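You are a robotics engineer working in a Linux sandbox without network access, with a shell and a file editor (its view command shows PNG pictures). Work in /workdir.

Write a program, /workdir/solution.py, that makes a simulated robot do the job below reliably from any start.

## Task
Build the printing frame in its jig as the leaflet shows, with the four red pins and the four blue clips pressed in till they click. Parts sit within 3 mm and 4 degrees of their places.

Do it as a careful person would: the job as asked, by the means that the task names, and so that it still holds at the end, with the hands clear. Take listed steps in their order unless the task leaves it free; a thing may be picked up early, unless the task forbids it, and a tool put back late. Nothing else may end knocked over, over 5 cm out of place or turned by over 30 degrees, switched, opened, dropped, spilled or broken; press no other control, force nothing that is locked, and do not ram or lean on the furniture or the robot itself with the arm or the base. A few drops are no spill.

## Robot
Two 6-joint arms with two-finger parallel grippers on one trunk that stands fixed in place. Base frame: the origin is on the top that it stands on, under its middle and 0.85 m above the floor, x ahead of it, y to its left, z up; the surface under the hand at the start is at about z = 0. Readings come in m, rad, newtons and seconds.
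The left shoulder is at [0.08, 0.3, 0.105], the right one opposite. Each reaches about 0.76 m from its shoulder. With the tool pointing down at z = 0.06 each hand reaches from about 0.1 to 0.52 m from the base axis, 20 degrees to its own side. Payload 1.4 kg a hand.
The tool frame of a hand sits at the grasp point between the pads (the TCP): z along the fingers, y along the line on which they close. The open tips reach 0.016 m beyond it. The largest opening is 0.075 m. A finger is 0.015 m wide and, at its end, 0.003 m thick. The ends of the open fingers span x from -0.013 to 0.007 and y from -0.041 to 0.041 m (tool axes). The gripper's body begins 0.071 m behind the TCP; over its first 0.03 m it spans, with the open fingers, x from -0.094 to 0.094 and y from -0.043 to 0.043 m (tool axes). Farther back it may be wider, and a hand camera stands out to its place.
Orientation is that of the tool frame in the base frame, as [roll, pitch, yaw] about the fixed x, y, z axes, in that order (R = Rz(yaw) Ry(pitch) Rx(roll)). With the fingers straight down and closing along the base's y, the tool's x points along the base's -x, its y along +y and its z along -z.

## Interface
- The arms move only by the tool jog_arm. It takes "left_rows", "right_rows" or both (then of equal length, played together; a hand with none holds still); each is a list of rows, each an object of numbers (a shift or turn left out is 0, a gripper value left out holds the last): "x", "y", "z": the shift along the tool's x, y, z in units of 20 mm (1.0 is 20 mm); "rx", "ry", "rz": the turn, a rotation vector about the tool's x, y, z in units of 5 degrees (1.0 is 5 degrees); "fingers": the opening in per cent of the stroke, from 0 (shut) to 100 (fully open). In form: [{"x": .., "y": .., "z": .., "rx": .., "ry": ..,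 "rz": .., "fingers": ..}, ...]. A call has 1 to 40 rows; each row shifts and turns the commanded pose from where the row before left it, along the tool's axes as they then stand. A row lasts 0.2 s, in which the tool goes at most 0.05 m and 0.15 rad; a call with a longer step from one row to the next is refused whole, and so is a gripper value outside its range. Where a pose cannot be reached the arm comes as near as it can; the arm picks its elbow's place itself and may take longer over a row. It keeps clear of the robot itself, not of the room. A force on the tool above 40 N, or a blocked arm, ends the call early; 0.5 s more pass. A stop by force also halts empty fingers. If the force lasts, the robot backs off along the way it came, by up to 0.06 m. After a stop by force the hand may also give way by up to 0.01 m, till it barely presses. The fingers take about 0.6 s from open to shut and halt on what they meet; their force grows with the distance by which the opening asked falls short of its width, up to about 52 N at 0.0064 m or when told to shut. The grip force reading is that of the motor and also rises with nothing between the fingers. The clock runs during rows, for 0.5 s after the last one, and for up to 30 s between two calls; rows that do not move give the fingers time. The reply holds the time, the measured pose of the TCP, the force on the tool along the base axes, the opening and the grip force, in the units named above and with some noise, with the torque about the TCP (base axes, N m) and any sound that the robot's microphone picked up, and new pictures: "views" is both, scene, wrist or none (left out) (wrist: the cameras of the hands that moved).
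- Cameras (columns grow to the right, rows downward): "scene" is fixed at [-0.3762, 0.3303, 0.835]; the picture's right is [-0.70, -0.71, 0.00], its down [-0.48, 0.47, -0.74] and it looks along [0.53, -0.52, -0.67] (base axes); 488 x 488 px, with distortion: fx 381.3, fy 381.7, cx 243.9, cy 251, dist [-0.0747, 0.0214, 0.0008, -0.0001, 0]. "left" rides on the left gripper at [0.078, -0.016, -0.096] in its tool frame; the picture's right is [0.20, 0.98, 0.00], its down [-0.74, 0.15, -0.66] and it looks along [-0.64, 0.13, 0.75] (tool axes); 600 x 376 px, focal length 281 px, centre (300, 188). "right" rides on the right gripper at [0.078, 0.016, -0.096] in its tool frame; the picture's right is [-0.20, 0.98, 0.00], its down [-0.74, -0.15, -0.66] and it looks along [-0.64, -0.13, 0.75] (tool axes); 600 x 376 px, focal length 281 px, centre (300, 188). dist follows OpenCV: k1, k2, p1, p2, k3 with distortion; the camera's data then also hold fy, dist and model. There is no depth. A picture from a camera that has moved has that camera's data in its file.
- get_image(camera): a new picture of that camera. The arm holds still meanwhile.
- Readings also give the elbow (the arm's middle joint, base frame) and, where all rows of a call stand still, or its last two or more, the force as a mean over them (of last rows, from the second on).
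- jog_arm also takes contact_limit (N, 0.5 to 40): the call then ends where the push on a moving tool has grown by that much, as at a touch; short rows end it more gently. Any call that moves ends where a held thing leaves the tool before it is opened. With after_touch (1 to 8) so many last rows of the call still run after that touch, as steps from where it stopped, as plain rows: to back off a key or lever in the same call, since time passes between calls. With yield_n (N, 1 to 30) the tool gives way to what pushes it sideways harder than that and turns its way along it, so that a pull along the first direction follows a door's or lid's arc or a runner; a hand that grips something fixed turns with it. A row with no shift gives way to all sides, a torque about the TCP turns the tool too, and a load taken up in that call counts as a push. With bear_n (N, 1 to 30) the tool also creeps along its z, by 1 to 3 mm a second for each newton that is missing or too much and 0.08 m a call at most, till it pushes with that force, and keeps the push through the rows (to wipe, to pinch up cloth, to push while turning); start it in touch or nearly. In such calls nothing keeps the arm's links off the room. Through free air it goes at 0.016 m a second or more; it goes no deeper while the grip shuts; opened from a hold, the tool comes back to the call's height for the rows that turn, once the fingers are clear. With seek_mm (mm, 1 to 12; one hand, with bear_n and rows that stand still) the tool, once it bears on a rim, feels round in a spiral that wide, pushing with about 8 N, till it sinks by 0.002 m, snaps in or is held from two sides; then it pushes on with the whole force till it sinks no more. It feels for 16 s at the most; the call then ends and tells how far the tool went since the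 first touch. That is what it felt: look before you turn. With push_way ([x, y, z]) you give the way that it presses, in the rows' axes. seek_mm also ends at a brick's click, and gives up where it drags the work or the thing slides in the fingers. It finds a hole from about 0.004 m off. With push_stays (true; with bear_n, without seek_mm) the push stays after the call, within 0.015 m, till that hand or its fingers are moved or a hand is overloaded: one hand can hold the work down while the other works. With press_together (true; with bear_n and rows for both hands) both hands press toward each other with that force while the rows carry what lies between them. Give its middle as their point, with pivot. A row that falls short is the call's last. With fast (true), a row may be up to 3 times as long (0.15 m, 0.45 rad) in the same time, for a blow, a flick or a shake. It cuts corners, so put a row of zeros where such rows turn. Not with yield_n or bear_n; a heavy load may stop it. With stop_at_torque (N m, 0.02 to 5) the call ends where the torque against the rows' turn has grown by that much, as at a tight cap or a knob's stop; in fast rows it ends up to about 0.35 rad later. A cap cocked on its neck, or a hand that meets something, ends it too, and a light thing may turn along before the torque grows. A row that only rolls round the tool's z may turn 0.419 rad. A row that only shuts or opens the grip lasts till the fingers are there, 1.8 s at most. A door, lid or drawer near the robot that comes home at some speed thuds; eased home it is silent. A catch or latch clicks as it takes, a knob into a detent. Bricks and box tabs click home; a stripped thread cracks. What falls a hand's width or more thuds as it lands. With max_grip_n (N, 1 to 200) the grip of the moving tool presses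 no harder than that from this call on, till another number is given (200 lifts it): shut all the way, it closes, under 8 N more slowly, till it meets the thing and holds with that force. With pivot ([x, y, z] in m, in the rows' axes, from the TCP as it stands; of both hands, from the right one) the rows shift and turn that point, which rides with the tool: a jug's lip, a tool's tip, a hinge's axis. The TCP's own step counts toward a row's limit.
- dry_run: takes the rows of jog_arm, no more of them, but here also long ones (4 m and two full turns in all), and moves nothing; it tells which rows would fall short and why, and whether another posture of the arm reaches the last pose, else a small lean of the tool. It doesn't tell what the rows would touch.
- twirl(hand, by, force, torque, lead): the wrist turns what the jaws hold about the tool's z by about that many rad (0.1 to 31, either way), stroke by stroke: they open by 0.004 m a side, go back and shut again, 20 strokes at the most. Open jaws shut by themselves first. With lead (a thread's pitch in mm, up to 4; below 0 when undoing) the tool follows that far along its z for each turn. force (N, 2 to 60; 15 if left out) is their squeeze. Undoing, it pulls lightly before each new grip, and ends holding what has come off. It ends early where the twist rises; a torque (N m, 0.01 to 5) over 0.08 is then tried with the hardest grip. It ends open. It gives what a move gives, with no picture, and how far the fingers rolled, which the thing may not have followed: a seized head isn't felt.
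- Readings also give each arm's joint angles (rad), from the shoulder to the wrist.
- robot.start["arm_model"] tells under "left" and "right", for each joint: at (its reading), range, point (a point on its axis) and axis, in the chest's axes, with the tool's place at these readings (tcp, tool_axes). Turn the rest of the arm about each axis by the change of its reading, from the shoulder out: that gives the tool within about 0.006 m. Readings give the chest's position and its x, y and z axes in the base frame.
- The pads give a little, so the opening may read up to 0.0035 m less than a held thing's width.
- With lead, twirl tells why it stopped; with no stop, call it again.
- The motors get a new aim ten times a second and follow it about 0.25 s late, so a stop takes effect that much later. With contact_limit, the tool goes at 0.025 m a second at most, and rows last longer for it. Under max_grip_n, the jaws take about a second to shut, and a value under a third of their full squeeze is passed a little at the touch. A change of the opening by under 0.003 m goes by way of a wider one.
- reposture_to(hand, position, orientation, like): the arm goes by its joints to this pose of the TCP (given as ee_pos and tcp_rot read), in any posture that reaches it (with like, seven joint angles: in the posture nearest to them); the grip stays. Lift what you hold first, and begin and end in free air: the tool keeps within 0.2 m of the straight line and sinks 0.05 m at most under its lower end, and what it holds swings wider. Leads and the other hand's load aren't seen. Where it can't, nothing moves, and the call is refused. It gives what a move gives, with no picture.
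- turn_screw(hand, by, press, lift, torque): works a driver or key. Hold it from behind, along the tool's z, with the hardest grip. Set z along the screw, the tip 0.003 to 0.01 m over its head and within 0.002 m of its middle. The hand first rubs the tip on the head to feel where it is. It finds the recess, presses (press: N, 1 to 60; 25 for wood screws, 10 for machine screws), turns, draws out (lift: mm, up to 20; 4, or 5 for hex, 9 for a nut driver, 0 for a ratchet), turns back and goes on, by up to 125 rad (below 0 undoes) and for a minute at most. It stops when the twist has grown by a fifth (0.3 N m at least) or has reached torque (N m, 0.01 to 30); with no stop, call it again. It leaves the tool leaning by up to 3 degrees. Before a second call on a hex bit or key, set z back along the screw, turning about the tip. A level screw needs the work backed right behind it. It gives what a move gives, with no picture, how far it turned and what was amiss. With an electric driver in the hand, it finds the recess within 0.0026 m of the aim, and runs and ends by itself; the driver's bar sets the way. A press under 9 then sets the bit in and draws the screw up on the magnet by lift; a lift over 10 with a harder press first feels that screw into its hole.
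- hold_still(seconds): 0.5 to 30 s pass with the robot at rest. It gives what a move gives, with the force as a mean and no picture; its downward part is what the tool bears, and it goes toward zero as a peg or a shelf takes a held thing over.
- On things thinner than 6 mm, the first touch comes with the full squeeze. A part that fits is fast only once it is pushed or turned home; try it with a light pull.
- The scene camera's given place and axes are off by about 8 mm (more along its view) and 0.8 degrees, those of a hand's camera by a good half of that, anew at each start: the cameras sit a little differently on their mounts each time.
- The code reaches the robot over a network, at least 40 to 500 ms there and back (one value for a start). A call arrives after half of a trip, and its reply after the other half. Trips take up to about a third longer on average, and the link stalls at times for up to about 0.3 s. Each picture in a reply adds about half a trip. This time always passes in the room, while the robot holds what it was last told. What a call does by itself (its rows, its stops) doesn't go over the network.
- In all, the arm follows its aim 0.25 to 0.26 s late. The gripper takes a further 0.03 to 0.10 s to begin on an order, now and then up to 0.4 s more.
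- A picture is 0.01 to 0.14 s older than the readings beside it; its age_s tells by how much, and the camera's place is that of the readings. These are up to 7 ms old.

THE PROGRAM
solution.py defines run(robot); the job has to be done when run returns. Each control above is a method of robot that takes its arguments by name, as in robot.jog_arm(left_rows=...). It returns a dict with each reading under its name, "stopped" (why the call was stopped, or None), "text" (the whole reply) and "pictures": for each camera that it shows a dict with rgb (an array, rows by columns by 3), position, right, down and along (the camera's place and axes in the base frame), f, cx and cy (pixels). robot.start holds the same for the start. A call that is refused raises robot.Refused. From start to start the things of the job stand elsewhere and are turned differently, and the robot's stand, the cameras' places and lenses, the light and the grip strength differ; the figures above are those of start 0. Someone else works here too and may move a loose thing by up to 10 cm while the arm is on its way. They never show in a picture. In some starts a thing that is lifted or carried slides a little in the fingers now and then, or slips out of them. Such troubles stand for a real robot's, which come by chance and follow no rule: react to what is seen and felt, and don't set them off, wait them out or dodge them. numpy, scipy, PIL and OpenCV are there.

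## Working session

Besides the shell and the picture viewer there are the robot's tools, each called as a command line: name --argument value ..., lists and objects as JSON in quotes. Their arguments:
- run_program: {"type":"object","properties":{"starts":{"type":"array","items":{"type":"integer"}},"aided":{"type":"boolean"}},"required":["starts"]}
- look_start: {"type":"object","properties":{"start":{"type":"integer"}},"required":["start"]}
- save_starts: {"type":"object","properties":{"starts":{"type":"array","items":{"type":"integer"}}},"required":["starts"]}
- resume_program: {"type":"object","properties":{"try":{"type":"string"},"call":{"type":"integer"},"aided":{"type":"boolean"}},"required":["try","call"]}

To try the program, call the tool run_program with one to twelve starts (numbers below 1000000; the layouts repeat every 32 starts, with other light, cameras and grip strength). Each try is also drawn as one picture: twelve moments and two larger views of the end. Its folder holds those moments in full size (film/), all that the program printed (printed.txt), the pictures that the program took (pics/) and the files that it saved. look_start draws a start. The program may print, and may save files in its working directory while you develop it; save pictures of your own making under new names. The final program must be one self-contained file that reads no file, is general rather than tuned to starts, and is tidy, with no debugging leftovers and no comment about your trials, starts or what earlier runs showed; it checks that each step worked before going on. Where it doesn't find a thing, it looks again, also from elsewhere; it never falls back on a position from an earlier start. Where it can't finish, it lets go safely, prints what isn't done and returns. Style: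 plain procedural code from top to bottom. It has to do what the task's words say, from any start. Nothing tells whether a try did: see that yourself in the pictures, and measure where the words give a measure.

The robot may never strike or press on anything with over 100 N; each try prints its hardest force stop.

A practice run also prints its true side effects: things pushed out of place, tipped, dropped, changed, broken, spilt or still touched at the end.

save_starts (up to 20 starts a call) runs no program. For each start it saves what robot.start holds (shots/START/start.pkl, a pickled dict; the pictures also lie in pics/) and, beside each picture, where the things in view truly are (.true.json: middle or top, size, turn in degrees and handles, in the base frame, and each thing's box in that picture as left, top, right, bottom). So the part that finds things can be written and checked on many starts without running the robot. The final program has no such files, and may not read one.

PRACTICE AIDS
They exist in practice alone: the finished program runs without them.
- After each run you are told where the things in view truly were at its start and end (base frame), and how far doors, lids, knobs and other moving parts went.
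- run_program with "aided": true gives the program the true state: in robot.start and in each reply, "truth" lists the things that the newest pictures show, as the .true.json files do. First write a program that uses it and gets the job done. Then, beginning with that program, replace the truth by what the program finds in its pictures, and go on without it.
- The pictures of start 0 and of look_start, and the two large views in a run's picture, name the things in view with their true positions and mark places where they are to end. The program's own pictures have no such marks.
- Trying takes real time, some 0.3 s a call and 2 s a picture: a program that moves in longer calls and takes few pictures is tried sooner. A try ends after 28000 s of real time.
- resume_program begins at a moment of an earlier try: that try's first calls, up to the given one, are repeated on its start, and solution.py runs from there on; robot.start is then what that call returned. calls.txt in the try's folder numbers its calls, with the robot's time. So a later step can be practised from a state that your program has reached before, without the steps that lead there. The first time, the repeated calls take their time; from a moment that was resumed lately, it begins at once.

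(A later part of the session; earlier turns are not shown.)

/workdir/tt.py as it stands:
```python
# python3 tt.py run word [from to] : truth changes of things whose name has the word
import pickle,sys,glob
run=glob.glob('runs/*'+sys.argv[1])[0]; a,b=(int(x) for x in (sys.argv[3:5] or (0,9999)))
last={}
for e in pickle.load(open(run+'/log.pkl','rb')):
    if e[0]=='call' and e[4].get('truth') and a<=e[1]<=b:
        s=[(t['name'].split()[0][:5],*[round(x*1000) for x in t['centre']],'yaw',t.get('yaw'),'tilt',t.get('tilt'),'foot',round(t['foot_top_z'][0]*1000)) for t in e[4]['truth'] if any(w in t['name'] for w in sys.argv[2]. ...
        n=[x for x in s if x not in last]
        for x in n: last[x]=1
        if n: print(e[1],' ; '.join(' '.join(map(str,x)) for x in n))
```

```bash
cd /workdir && for s in 67 84 82; do echo == $s; python3 tt.py 027_start$s squeegee,dotted | cut -c1-150 | head -20; done; for s in 81 82 87 66 71 84 90; do echo "== $s"; grep "sits mesh" runs/027_start$s/trace.txt | cut -c1-130; done
```

```text
== 67
4 small 237 470 34 yaw -90.0 tilt 28 foot 0
== 84
1 small 187 320 34 yaw -90.0 tilt 28 foot 0
== 82
1 small 237 370 34 yaw -90.0 tilt 28 foot 0
== 81
229 747s sits mesh False 3.2 -0.6 1.9 | 0.4 -0.9 -0.4
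234 759s sits mesh False 2.1 -0.5 2.4 | 0.7 -0.6 -0.3
238 769s sits mesh False 1.7 -0.5 2.0 | 0.6 -0.8 -0.3
241 778s sits mesh False 1.7 -0.5 2.1 | 0.2 -0.5 -0.3
244 786s sits mesh False 1.6 -0.4 2.1 | 0.6 -0.7 -0.4
249 798s sits mesh False 2.9 -0.4 1.8 | 0.3 -0.8 -0.4
256 811s sits mesh False 0.4 -0.3 1.7 | 0.1 -0.6 -0.6
264 826s sits mesh False 2.0 -0.5 2.1 | 0.6 -0.8 -0.4
281 869s sits mesh False 2.0 -0.6 1.3 | 0.9 -1.1 -0.3
285 878s sits mesh False 0.8 -0.5 2.0 | 0.8 -0.7 -0.4
289 888s sits mesh False 0.7 -0.5 2.4 | 1.0 -0.7 -0.4
293 898s sits mesh False 0.2 -0.4 2.5 | 0.9 -0.6 -0.5
296 907s sits mesh False 0.1 -0.4 2.2 | 0.8 -0.7 -0.4
301 918s sits mesh False 0.6 -0.3 2.5 | 0.8 -0.7 -0.5
305 928s sits mesh False 0.1 -0.0 2.3 | 0.6 -0.6 -0.5
308 937s sits mesh False 0.3 -0.5 2.3 | 1.2 -0.9 -0.4
325 980s sits mesh True 0.7 0.1 0.9 | 0.5 -0.3 -0.0
330 1000s sits mesh True 1.6 0.4 -1.0 | -0.1 0.2 -180.0
== 82
270 866s sits mesh False 1.6 -0.6 1.9 | -0.1 -0.9 -0.1
274 878s sits mesh False 1.5 -2.6 0.6 | -0.4 -1.0 0.1
279 890s sits mesh False -5.9 -2.8 2.5 | -0.3 -0.3 -0.5
285 903s sits mesh False 3.8 -1.4 1.0 | -0.6 -0.9 -0.2
291 917s sits mesh False 1.8 -0.7 2.4 | -0.5 -1.2 0.3
298 931s sits mesh False -3.4 1.9 3.4 | -0.8 -0.1 0.1
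303 943s sits mesh False 2.9 -0.0 2.6 | -0.3 -1.3 0.1
308 955s sits mesh False 2.2 -0.9 2.2 | -0.3 -1.4 0.6
329 1007s sits mesh False 2.2 3.4 3.9 | -0.3 -1.5 0.6
333 1018s sits mesh False 1.0 -0.3 3.4 | -2.0 -0.2 0.2
337 1028s sits mesh False 1.1 -1.1 5.1 | -0.7 -0.5 0.9
341 1038s sits mesh False -0.9 -0.6 5.5 | -0.7 -0.5 0.8
344 1047s sits mesh False 0.1 -0.8 5.7 | -0.4 -0.4 0.7
348 1058s sits mesh False 1.4 -1.3 5.4 | -0.4 -0.5 0.7
354 1071s sits mesh False -0.2 2.0 5.2 | -0.7 -0.4 0.7
359 1083s sits mesh False -4.5 -1.2 5.1 | -0.7 -0.3 0.6
378 1136s sits mesh False 2.3 2.1 1.9 | 2.6 -0.2 -0.3
382 1147s sits mesh False -1.3 -5.1 2.5 | -0.3 -0.1 -0.5
386 1157s sits mesh False -0.3 -3.4 2.2 | -0.8 -0.1 -0.4
390 1168s sits mesh False 0.7 0.8 1.9 | 0.1 0.3 0.2
393 1177s sits mesh False -0.1 -2.2 2.0 | -0.6 -0.1 0.0
396 1186s sits mesh False 0.3 -3.9 2.1 | -0.8 -0.2 -0.5
399 1196s sits mesh True -1.7 -1.8 -1.0 | -1.1 0.8 -0.1
404 1214s sits mesh False -0.6 0.0 0.4 | 1.3 0.9 -0.6
418 1247s sits mesh False -2.6 0.5 1.4 | -0.2 1.0 -0.4
421 1256s sits mesh False -1.4 0.3 1.9 | -0.4 0.6 -0.4
425 1267s sits mesh False -1.4 0.1 2.2 | -0.4 0.5 -0.5
430 1279s sits mesh False -0.4 0.5 2.0 | -0.3 0.7 -0.3
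433 1288s sits mesh False -0.3 0.3 2.5 | -0.2 0.3 -0.4
438 1300s sits mesh False -0.7 0.5 1.4 | -0.2 0.9 -0.3
441 1309s sits mesh False -1.0 0.5 2.1 | -0.3 0.6 -0.4
444 1318s sits mesh False 0.6 -1.2 3.1 | -0.6 -0.3 0.0
453 1346s sits mesh True -0.5 -0.8 0.5 | -1.1 0.0 -0.6
== 87
221 827s sits mesh False 2.5 -1.2 2.2 | -0.3 -0.4 -0.1
224 838s sits mesh False 1.6 -1.1 2.3 | -0.1 -0.4 -0.2
227 848s sits mesh False 1.5 -0.7 2.5 | -0.1 -0.5 -0.2
231 860s sits mesh False 0.6 2.1 1.6 | 1.0 0.1 -0.4
235 871s sits mesh False 0.2 -0.7 2.7 | 0.3 -0.7 -0.1
239 883s sits mesh False 2.2 -0.9 2.4 | -0.2 -0.4 -0.2
242 893s sits mesh False 0.1 2.2 1.8 | 0.9 0.0 -0.2
248 908s sits mesh False 0.6 -1.0 2.8 | 0.5 -0.6 -0.2
271 970s sits mesh False 2.3 -1.2 2.3 | 0.0 -0.5 -0.3
275 982s sits mesh False 0.8 -0.7 2.9 | 0.2 -0.5 -0.2
278 992s sits mesh False 0.9 -1.4 2.9 | 0.3 -0.5 0.2
282 1004s sits mesh False 0.2 2.8 2.8 | 1.2 0.2 -0.3
285 1014s sits mesh False 0.6 -0.9 3.0 | 0.4 -0.6 -0.0
289 1026s sits mesh False 1.4 -1.2 2.8 | 0.2 -0.5 -0.1
292 1036s sits mesh False 1.5 -0.3 2.9 | 0.1 -0.3 -0.5
295 1046s sits mesh False 0.9 -0.6 3.5 | 0.4 -0.3 -0.1
318 1108s sits mesh False 3.4 -1.5 1.7 | -0.6 -0.6 0.1
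322 1120s sits mesh True -1.0 -0.5 0.9 | -0.1 0.3 -0.2
327 1141s sits mesh False -0.5 -0.2 -0.0 | 1.0 1.1 -0.4
341 1179s sits mesh False -2.4 0.1 1.5 | -0.5 0.8 -0.4
345 1191s sits mesh False -2.3 0.0 1.8 | -0.4 0.7 -0.7
349 1203s sits mesh False -1.0 0.5 1.3 | -0.4 1.1 -0.4
352 1213s sits mesh False -1.6 0.4 1.7 | -0.5 0.9 -0.5
357 1227s sits mesh True -0.2 -0.6 -1.0 | -0.2 -0.1 -0.3
362 1248s sits mesh True 0.7 -0.7 -1.8 | 0.4 0.1 -0.2
== 66
243 831s sits mesh True 0.3 0.5 0.2 | 0.5 -0.1 0.1
251 861s sits mesh True 0.8 0.4 -1.3 | 0.5 0.3 0.1
== 71
260 781s sits mesh True -1.3 -0.1 -0.1 | -0.0 -0.2 0.1
268 811s sits mesh True -0.1 -0.5 -2.0 | 0.1 0.3 -0.0
== 84
309 974s sits mesh True -0.1 -0.6 -0.5 | 0.1 0.3 0.1
315 998s sits mesh True -0.6 -0.5 -1.1 | 0.2 0.3 0.1
== 90
235 768s sits mesh True 0.2 0.9 0.4 | 0.4 0.0 0.3
240 785s sits mesh True 0.3 0.2 -1.3 | 0.0 0.2 0.1Traceback (most recent call last):
  File "/workdir/tt.py", line 7, in <module>
    s=[(t['name'].split()[0][:5],*[round(x*1000) for x in t['centre']],'yaw',t.get('yaw'),'tilt',t.get('tilt'),'foot',round(t['foot_top_z'][0]*1000)) for t in e[4]['truth'] if any(w in t['name'] for w in sys.argv[2].split(',')) and 'board' not in t['name']]
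                                                                                                                            ~^^^^^^^^^^^^^^
KeyError: 'foot_top_z'
Traceback (most recent call last):
  File "/workdir/tt.py", line 7, in <module>
    s=[(t['name'].split()[0][:5],*[round(x*1000) for x in t['centre']],'yaw',t.get('yaw'),'tilt',t.get('tilt'),'foot',round(t['foot_top_z'][0]*1000)) for t in e[4]['truth'] if any(w in t['name'] for w in sys.argv[2].split(',')) and 'board' not in t['name']]
                                                                                                                            ~^^^^^^^^^^^^^^
KeyError: 'foot_top_z'
Traceback (most recent call last):
  File "/workdir/tt.py", line 7, in <module>
    s=[(t['name'].split()[0][:5],*[round(x*1000) for x in t['centre']],'yaw',t.get('yaw'),'tilt',t.get('tilt'),'foot',round(t['foot_top_z'][0]*1000)) for t in e[4]['truth'] if any(w in t['name'] for w in sys.argv[2].split(',')) and 'board' not in t['name']]
                                                                                                                            ~^^^^^^^^^^^^^^
KeyError: 'foot_top_z'
```

```bash
cd /workdir && sed -i "s/round(t\['foot_top_z'\]\[0\]\*1000)/round(t.get('foot_top_z',[0])[0]*1000)/" tt.py && for s in 67 84 82; do echo == $s; python3 tt.py 027_start$s squeegee,dotted | cut -c1-150 | head -14; done; for s in 81 82 87 66 71 84 90; do echo "== $s"; awk '/plan mesh/{p=1} /plan clip/{p=0} p' runs/027_start$s/trace.txt | grep "grip gap\|plan mesh\|sits" | awk '/plan/{n=0} n++<6' | cut -c1-130; done
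```

```text
== 67
4 small 237 470 34 yaw -90.0 tilt 28 foot 0
17 dotte 605 -633 0 yaw None tilt None foot 0
218 small 252 470 28 yaw -90.0 tilt 21 foot 0
236 small 253 473 28 yaw -91.0 tilt 21 foot 0
240 small 252 473 33 yaw -91.0 tilt 5 foot 19
243 small 251 473 33 yaw -91.0 tilt 5 foot 19
244 small 250 473 35 yaw -91.0 tilt 0 foot 25
245 small 252 473 28 yaw -91.0 tilt 21 foot 0
== 84
1 small 187 320 34 yaw -90.0 tilt 28 foot 0
17 dotte 555 -783 0 yaw None tilt None foot 0
169 small 199 320 29 yaw -90.0 tilt 22 foot 0
170 small 206 319 27 yaw -90.0 tilt 19 foot -1
172 small 206 319 27 yaw -90.0 tilt 20 foot 0
363 dotte 703 -788 0 yaw None tilt None foot 0
== 82
1 small 237 370 34 yaw -90.0 tilt 28 foot 0
16 dotte 605 -733 0 yaw None tilt None foot 0
454 dotte 753 -738 0 yaw None tilt None foot 0
485 dotte 606 -733 1 yaw None tilt None foot 0
489 dotte 603 -733 1 yaw None tilt None foot 0
561 dotte 604 -733 1 yaw None tilt None foot 0
562 dotte 601 -732 7 yaw None tilt None foot 0
563 dotte 335 -416 28 yaw None tilt None foot 0
564 dotte 294 -294 44 yaw None tilt None foot 0
565 dotte 294 -292 42 yaw None tilt None foot 0
568 dotte 295 -291 42 yaw None tilt None foot 0
569 dotte 296 -290 41 yaw None tilt None foot 0
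570 dotte 296 -290 42 yaw None tilt None foot 0
572 dotte 295 -289 42 yaw None tilt None foot 0
== 81
216 716s plan mesh 364 -6 15 tilt 0 right cost 1.4 skew 0 tooltilt 0 open 20 2
217 721s plan mesh 364 -4 14 tilt 0 right cost 1.2 skew 0 tooltilt 0 open 20 2
224 732s   grip gap 11.2 mid 2.6 -97.0 14.8
225 738s   grip gap 11.2 mid 2.5 -97.1 14.7
226 740s   grip gap 11.2 mid 2.6 -96.9 14.4
229 747s   grip gap 11.2 mid 2.6 -97.0 14.4
229 747s sits mesh False 3.2 -0.6 1.9 | 0.4 -0.9 -0.4
270 842s plan mesh 364 -5 15 tilt 0 right cost 4.7 skew 0 tooltilt 10 open 20 2
271 845s plan mesh 364 -5 14 tilt 0 right cost 4.6 skew 0 tooltilt 10 open 20 2
277 855s   grip gap 11.2 mid 2.0 -97.1 14.0
278 861s   grip gap 11.2 mid 1.6 -97.1 13.7
279 863s   grip gap 11.2 mid 1.6 -97.0 13.7
281 869s   grip gap 11.2 mid 1.4 -97.1 14.1
281 869s sits mesh False 2.0 -0.6 1.3 | 0.9 -1.1 -0.3
314 952s plan mesh 365 -4 17 tilt 1 right cost 5.0 skew 0 tooltilt 21 open 28 2
315 956s plan mesh 365 -3 14 tilt 0 right cost 4.7 skew 0 tooltilt 20 open 28 2
322 967s   grip gap 10.9 mid 3.7 -97.2 16.3
323 974s   grip gap 10.9 mid 3.7 -97.2 16.4
324 976s   grip gap 10.9 mid 3.7 -97.2 16.4
325 980s   grip gap 10.9 mid 3.8 -97.1 16.1
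325 980s sits mesh True 0.7 0.1 0.9 | 0.5 -0.3 -0.0
== 82
251 811s plan mesh 410 41 15 tilt 0 right cost 1.3 skew 0 tooltilt 0 open 28 2
256 834s plan mesh 412 42 14 tilt 0 right cost 0.7 skew 0 tooltilt 0 open 28 2
263 845s   grip gap 11.0 mid 2.4 96.5 15.1
264 854s   grip gap 11.0 mid 2.2 96.6 15.5
265 856s   grip gap 11.0 mid 1.9 96.6 19.3
266 858s   grip gap 11.0 mid 1.9 96.6 19.7
270 866s   grip gap 11.0 mid 1.6 96.4 19.6
315 974s plan mesh 409 41 17 tilt 3 right cost 3.8 skew 0 tooltilt 13 open 28 2
316 979s plan mesh 406 41 15 tilt 3 right cost 3.6 skew 0 tooltilt 13 open 28 2
325 992s   grip gap 11.0 mid 3.2 96.8 14.7
326 999s   grip gap 11.0 mid 4.0 97.0 14.7
327 1001s   grip gap 11.0 mid 4.0 97.0 14.7
329 1007s   grip gap 11.0 mid 4.6 96.9 12.8
329 1007s sits mesh False 2.2 3.4 3.9 | -0.3 -1.5 0.6
365 1099s plan mesh 404 37 19 tilt 6 right cost 6.4 skew 0 tooltilt 5 open 28 2
366 1103s plan mesh 404 38 18 tilt 3 right cost 6.9 skew 0 tooltilt 23 open 28 2
367 1110s plan mesh 402 37 14 tilt 3 right cost 6.5 skew 0 tooltilt 23 open 28 2
371 1117s   grip gap 11.0 mid 4.9 97.1 14.7
372 1125s   grip gap 11.0 mid 5.4 97.0 14.6
373 1126s   grip gap 11.0 mid 5.4 97.0 14.6
378 1136s   grip gap 11.0 mid 4.6 96.5 17.4
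378 1136s sits mesh False 2.3 2.1 1.9 | 2.6 -0.2 -0.3
404 1214s plan mesh 294 -255 44 tilt 2 right cost 1.4 skew 0 tooltilt 2 open 28 2
406 1224s plan mesh 294 -255 43 tilt 1 right cost 0.8 skew 0 tooltilt 1 open 28 2
414 1237s   grip gap 11.0 mid 1.5 -97.5 15.0
415 1239s   grip gap 11.0 mid 1.5 -97.4 14.9
416 1241s   grip gap 11.0 mid 1.5 -97.3 14.6
418 1247s   grip gap 11.0 mid 1.6 -97.4 14.3
418 1247s sits mesh False -2.6 0.5 1.4 | -0.2 1.0 -0.4
== 87
207 785s plan mesh 418 44 15 tilt 0 right cost 1.4 skew 0 tooltilt 0 open 28 2
208 792s plan mesh 419 43 14 tilt 0 right cost 1.0 skew 0 tooltilt 0 open 28 2
216 807s   grip gap 13.0 mid 1.5 97.6 13.0
217 816s   grip gap 11.1 mid 1.4 96.8 14.0
218 818s   grip gap 11.1 mid 1.5 96.8 13.9
221 827s   grip gap 11.1 mid 1.6 96.8 13.8
221 827s sits mesh False 2.5 -1.2 2.2 | -0.3 -0.4 -0.1
255 929s plan mesh 420 44 15 tilt 1 right cost 4.1 skew 0 tooltilt 11 open 28 2
256 934s plan mesh 420 44 14 tilt 1 right cost 3.9 skew 0 tooltilt 11 open 28 2
266 952s   grip gap 11.1 mid 3.0 96.7 15.4
267 960s   grip gap 11.1 mid 3.8 96.7 19.1
268 962s   grip gap 11.1 mid 3.9 96.7 19.4
271 970s   grip gap 11.1 mid 3.8 96.7 18.9
271 970s sits mesh False 2.3 -1.2 2.3 | 0.0 -0.5 -0.3
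301 1066s plan mesh 417 45 15 tilt 1 right cost 7.1 skew 0 tooltilt 21 open 28 2
302 1070s plan mesh 417 45 13 tilt 1 right cost 6.8 skew 0 tooltilt 21 open 28 2
311 1086s   grip gap 11.1 mid 1.4 96.7 15.5
312 1094s   grip gap 11.1 mid 2.3 96.6 19.1
313 1096s   grip gap 11.1 mid 2.5 96.7 18.7
314 1098s   grip gap 11.1 mid 2.4 96.6 18.9
318 1108s   grip gap 11.1 mid 2.5 96.7 18.7
327 1141s plan mesh 301 -252 43 tilt 2 right cost 2.0 skew 0 tooltilt 2 open 28 2
329 1152s plan mesh 302 -253 44 tilt 1 right cost 0.6 skew 0 tooltilt 1 open 28 2
336 1166s   grip gap 11.1 mid 1.5 -97.2 13.9
337 1168s   grip gap 11.1 mid 1.4 -97.2 14.0
338 1170s   grip gap 11.1 mid 1.5 -97.0 13.6
339 1172s   grip gap 11.1 mid 1.5 -97.0 13.6
341 1179s   grip gap 11.1 mid 1.4 -97.1 13.3
== 66
229 796s plan mesh 422 161 15 tilt 0 left cost 2.2 skew 0 tooltilt 10 open 28 2
230 802s plan mesh 422 161 15 tilt 1 left cost 2.0 skew 0 tooltilt 11 open 28 2
240 817s   grip gap 11.2 mid -0.2 -96.7 13.9
241 824s   grip gap 11.2 mid -0.1 -96.6 14.7
242 826s   grip gap 11.2 mid -0.1 -96.6 14.7
243 831s   grip gap 11.2 mid 0.1 -96.7 14.3
243 831s sits mesh True 0.3 0.5 0.2 | 0.5 -0.1 0.1
== 71
244 736s plan mesh 430 143 14 tilt 0 left cost 2.0 skew 0 tooltilt 10 open 28 2
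248 755s plan mesh 431 143 14 tilt 0 left cost 1.6 skew 0 tooltilt 10 open 28 2
255 765s   grip gap 13.0 mid 0.3 -97.8 14.8
256 772s   grip gap 13.0 mid -0.1 -97.6 15.2
257 774s   grip gap 13.0 mid -0.2 -97.6 15.1
258 775s   grip gap 13.0 mid -0.1 -97.7 14.7
260 781s   grip gap 11.0 mid 0.4 -96.9 14.8
== 84
299 944s plan mesh 355 -27 14 tilt 0 right cost 0.9 skew 0 tooltilt 0 open 28 2
300 949s plan mesh 356 -26 14 tilt 0 right cost 0.6 skew 0 tooltilt 0 open 28 2
306 960s   grip gap 11.1 mid 1.4 96.6 15.2
307 967s   grip gap 11.1 mid 1.5 96.7 15.4
308 969s   grip gap 11.1 mid 1.5 96.7 15.3
309 974s   grip gap 11.1 mid 1.2 96.7 16.0
309 974s sits mesh True -0.1 -0.6 -0.5 | 0.1 0.3 0.1
== 90
223 736s plan mesh 422 49 15 tilt 0 right cost 1.6 skew 0 tooltilt 10 open 28 2
224 742s plan mesh 422 50 14 tilt 0 right cost 1.4 skew 0 tooltilt 10 open 28 2
231 752s   grip gap 12.9 mid 1.0 97.6 15.7
232 760s   grip gap 12.9 mid 0.8 97.8 15.2
233 762s   grip gap 12.9 mid 0.8 97.8 15.1
235 768s   grip gap 11.0 mid 2.0 97.0 14.3
235 768s sits mesh True 0.2 0.9 0.4 | 0.4 0.0 0.3
```

```bash
cd /workdir && export OMP_NUM_THREADS=1; python3 tt.py 027_start81 yellow,bar 215 245 | cut -c1-170; awk '$1>=224 && $1<=234' runs/027_start81/trace.txt | cut -c1-140; python3 sv.py -1.5 027_start81 226,229,244 027_start82 265
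```

```text
215 long 177 -300 32 yaw -90.0 tilt 0 foot 16 ; short 263 -185 28 yaw 180.0 tilt 0 foot 16 ; long 347 -300 32 yaw 90.0 tilt 0 foot 16 ; short 262 -415 28 yaw 0.0 tilt 0 f
223 yello 374 1 16 yaw 4.0 tilt 0 foot 8
224 yello 370 -1 42 yaw 5.0 tilt 1 foot 32
225 yello 265 -301 73 yaw -90.0 tilt 3 foot 60
226 yello 264 -301 60 yaw -90.0 tilt 3 foot 46
227 yello 265 -302 59 yaw -90.0 tilt 3 foot 44
228 yello 264 -303 59 yaw -90.0 tilt 3 foot 45
229 short 262 -185 28 yaw 180.0 tilt 0 foot 16 ; yello 261 -303 46 yaw -90.0 tilt 1 foot 37
230 yello 260 -300 64 yaw -90.0 tilt 1 foot 55
231 yello 266 -300 59 yaw -90.0 tilt 3 foot 45
232 yello 264 -300 58 yaw -90.0 tilt 3 foot 44
233 yello 265 -300 59 yaw -90.0 tilt 3 foot 44
234 long 176 -299 32 yaw -90.0 tilt 0 foot 16 ; short 261 -184 28 yaw 180.0 tilt 0 foot 16 ; yello 261 -301 47 yaw -90.0 tilt 1 foot 37
235 yello 259 -299 65 yaw -90.0 tilt 0 foot 57
236 yello 264 -300 61 yaw -90.0 tilt 3 foot 46
237 yello 264 -300 59 yaw -90.0 tilt 3 foot 44
239 yello 259 -299 64 yaw -90.0 tilt 0 foot 56
240 yello 265 -300 60 yaw -90.0 tilt 3 foot 45
241 yello 261 -301 47 yaw -90.0 tilt 1 foot 38
242 yello 259 -299 64 yaw -90.0 tilt 0 foot 55
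243 yello 265 -299 59 yaw -90.0 tilt 3 foot 45
244 yello 261 -300 47 yaw -90.0 tilt 1 foot 37
245 yello 260 -298 64 yaw -90.0 tilt 0 foot 56
224 732s   drive r 7 err 2.1 2.5 4.2 | -1.1 0.5 -0.1 dq -2 7 8 3 11 -4 bias -1 -0 -0 -6 -2 -0 way ---++-
224 732s   fit mesh pic 224 q0.91/132 0.0 -0.9 -0.6 | 0.2 0.1 -0.2
224 732s   grip gap 11.2 mid 2.6 -97.0 14.8
224 732s goal 252 -306 36 seat
225 738s   drive r 25 err -1.8 0.5 0.3 | -0.2 -0.3 0.3 dq -2 2 -2 -6 1 2 bias -0 -1 0 -4 -2 -1 way -++--+
225 738s   fit mesh pic 225 q0.94/137 0.1 -0.2 -0.1 | 0.0 0.2 -0.2
225 738s   grip gap 11.2 mid 2.5 -97.1 14.7
225 738s   fit frame pic 225 q1.00/79 -1.0 0.0 -0.4 | -0.0 0.0 -0.2
225 738s   at 0.9 4.1 28.9 | 2.8 -1.7 -0.1
226 740s   drive r 4 err -1.3 1.0 -0.8 | -0.1 -0.2 0.1 dq 1 1 -5 -0 1 3 bias -0 -1 2 -4 -3 -2 way -++---
226 740s   fit mesh pic 226 q0.93/134 -0.1 -0.4 -0.1 | -0.2 0.2 -0.2
226 740s   grip gap 11.2 mid 2.6 -96.9 14.4
226 740s   fit frame pic 226 q1.00/72 -1.1 0.0 -0.6 | -0.0 0.0 -0.1
226 740s   at 1.2 3.6 16.0 | 2.5 -1.8 -0.1
227 742s   drive r 2 err -1.4 0.5 -0.1 | -0.1 -0.1 0.0 dq -1 3 -4 -2 1 -1 bias -0 -2 3 -4 -3 -2 way --+---
228 743s   drive r 2 err 0.8 -0.5 -0.3 | -0.0 0.1 -0.2 dq -0 -3 1 2 1 -4 bias -0 -1 2 -4 -3 -2 way +-++--
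229 747s   drive r 19 err -0.6 -2.4 -1.7 | 1.0 -0.3 0.1 dq 2 -3 -5 9 -19 4 bias -0 -1 2 -4 -3 -2 way -++-+-
229 747s   fit mesh pic 229 q0.94/136 0.0 -0.4 -0.3 | 0.0 0.0 -0.2
229 747s   grip gap 11.2 mid 2.6 -97.0 14.4
229 747s   fit frame pic 229 q0.93/157 -0.2 -0.6 -0.5 | 0.0 -0.1 0.0
229 747s   at 3.2 -0.6 1.9 | 0.4 -0.9 -0.4
229 747s sits mesh False 3.2 -0.6 1.9 | 0.4 -0.9 -0.4
230 750s   drive r 7 err 2.1 1.6 1.0 | -1.1 1.0 -0.6 dq -5 5 2 2 23 -16 bias -0 -2 2 -5 -3 -2 way ---++-
230 750s   fit mesh pic 230 q0.94/136 0.0 -0.4 0.1 | 0.1 0.1 -0.2
230 750s   grip gap 11.2 mid 2.7 -97.0 14.2
230 750s   fit frame pic 230 q0.81/112 -0.8 0.2 -0.0 | 0.1 0.1 -0.0
230 750s   at 0.8 -1.4 19.8 | -0.4 0.4 0.3
231 752s   drive r 4 err -2.2 0.8 0.5 | -0.3 0.0 0.0 dq -4 8 -6 -4 5 -4 bias 1 -4 3 -4 -4 -1 way +-+--+
231 752s   fit mesh pic 231 q0.93/134 -0.1 -0.5 0.0 | -0.2 0.0 -0.2
231 752s   grip gap 11.2 mid 2.7 -96.9 14.1
231 752s   fit frame pic 231 q0.83/74 -0.4 -0.0 0.0 | -0.1 0.1 -0.1
231 752s   at 0.6 4.9 14.1 | 2.1 -1.7 0.1
232 753s   drive r 2 err -0.7 0.5 1.0 | -0.3 0.4 -0.1 dq -4 9 -4 -1 7 -4 bias 2 -7 4 -4 -6 0 way +-+--+
233 754s   drive r 2 err -0.9 0.3 0.6 | 0.0 0.1 -0.1 dq -0 6 -3 -1 0 -1 bias 2 -8 5 -4 -6 1 way +-+--+
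234 759s   drive r 19 err 0.3 -2.8 -1.8 | 0.8 -0.5 0.1 dq 1 -10 1 6 -16 3 bias 2 -8 5 -4 -6 1 way -++-+-
234 759s   fit mesh pic 234 q0.93/136 -0.0 -0.4 -0.2 | 0.0 -0.0 -0.3
234 759s   grip gap 11.2 mid 2.7 -97.0 14.2
234 759s   fit frame pic 234 q0.93/155 0.6 0.0 -0.9 | 0.1 -0.1 0.0
234 759s   at 2.1 -0.5 2.4 | 0.7 -0.6 -0.3
234 759s sits mesh False 2.1 -0.5 2.4 | 0.7 -0.6 -0.3
```

View /workdir/v/a.png

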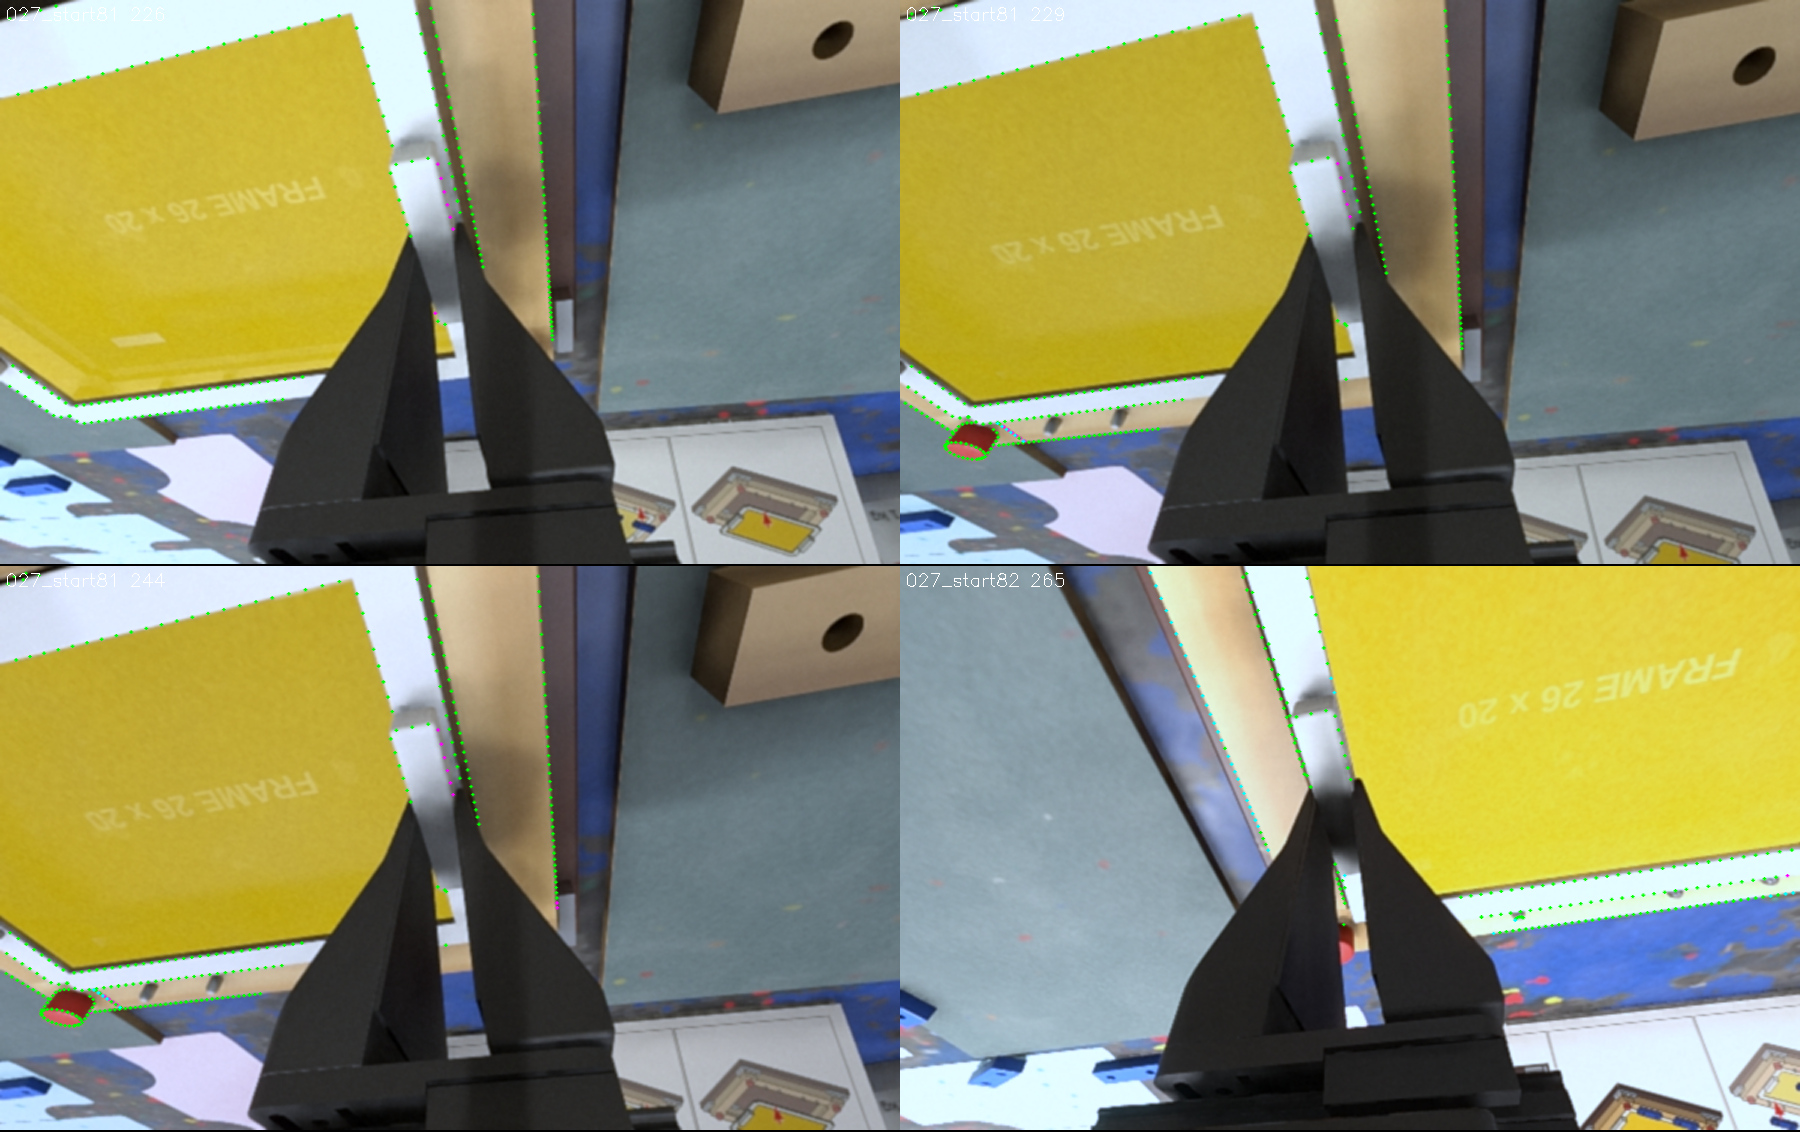

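```bash
cd /workdir && wc -l src/* && ls runs | tail -20
```

```text
   84 src/00_head.py
  178 src/10_shapes.py
  155 src/20_arms.py
   37 src/22_room.py
  189 src/25_motion.py
  153 src/30_edges.py
  172 src/32_search.py
  159 src/35_looking.py
   91 src/40_survey.py
  263 src/50_plans.py
  243 src/60_handling.py
  115 src/80_run.py
 1839 total
024_start8
025_start0
025_start17
025_start18
025_start23
025_start3
025_start5
025_start6
025_start8
026_start0
026_start1
026_start2
027_start66
027_start67
027_start71
027_start81
027_start82
027_start84
027_start87
027_start90
```

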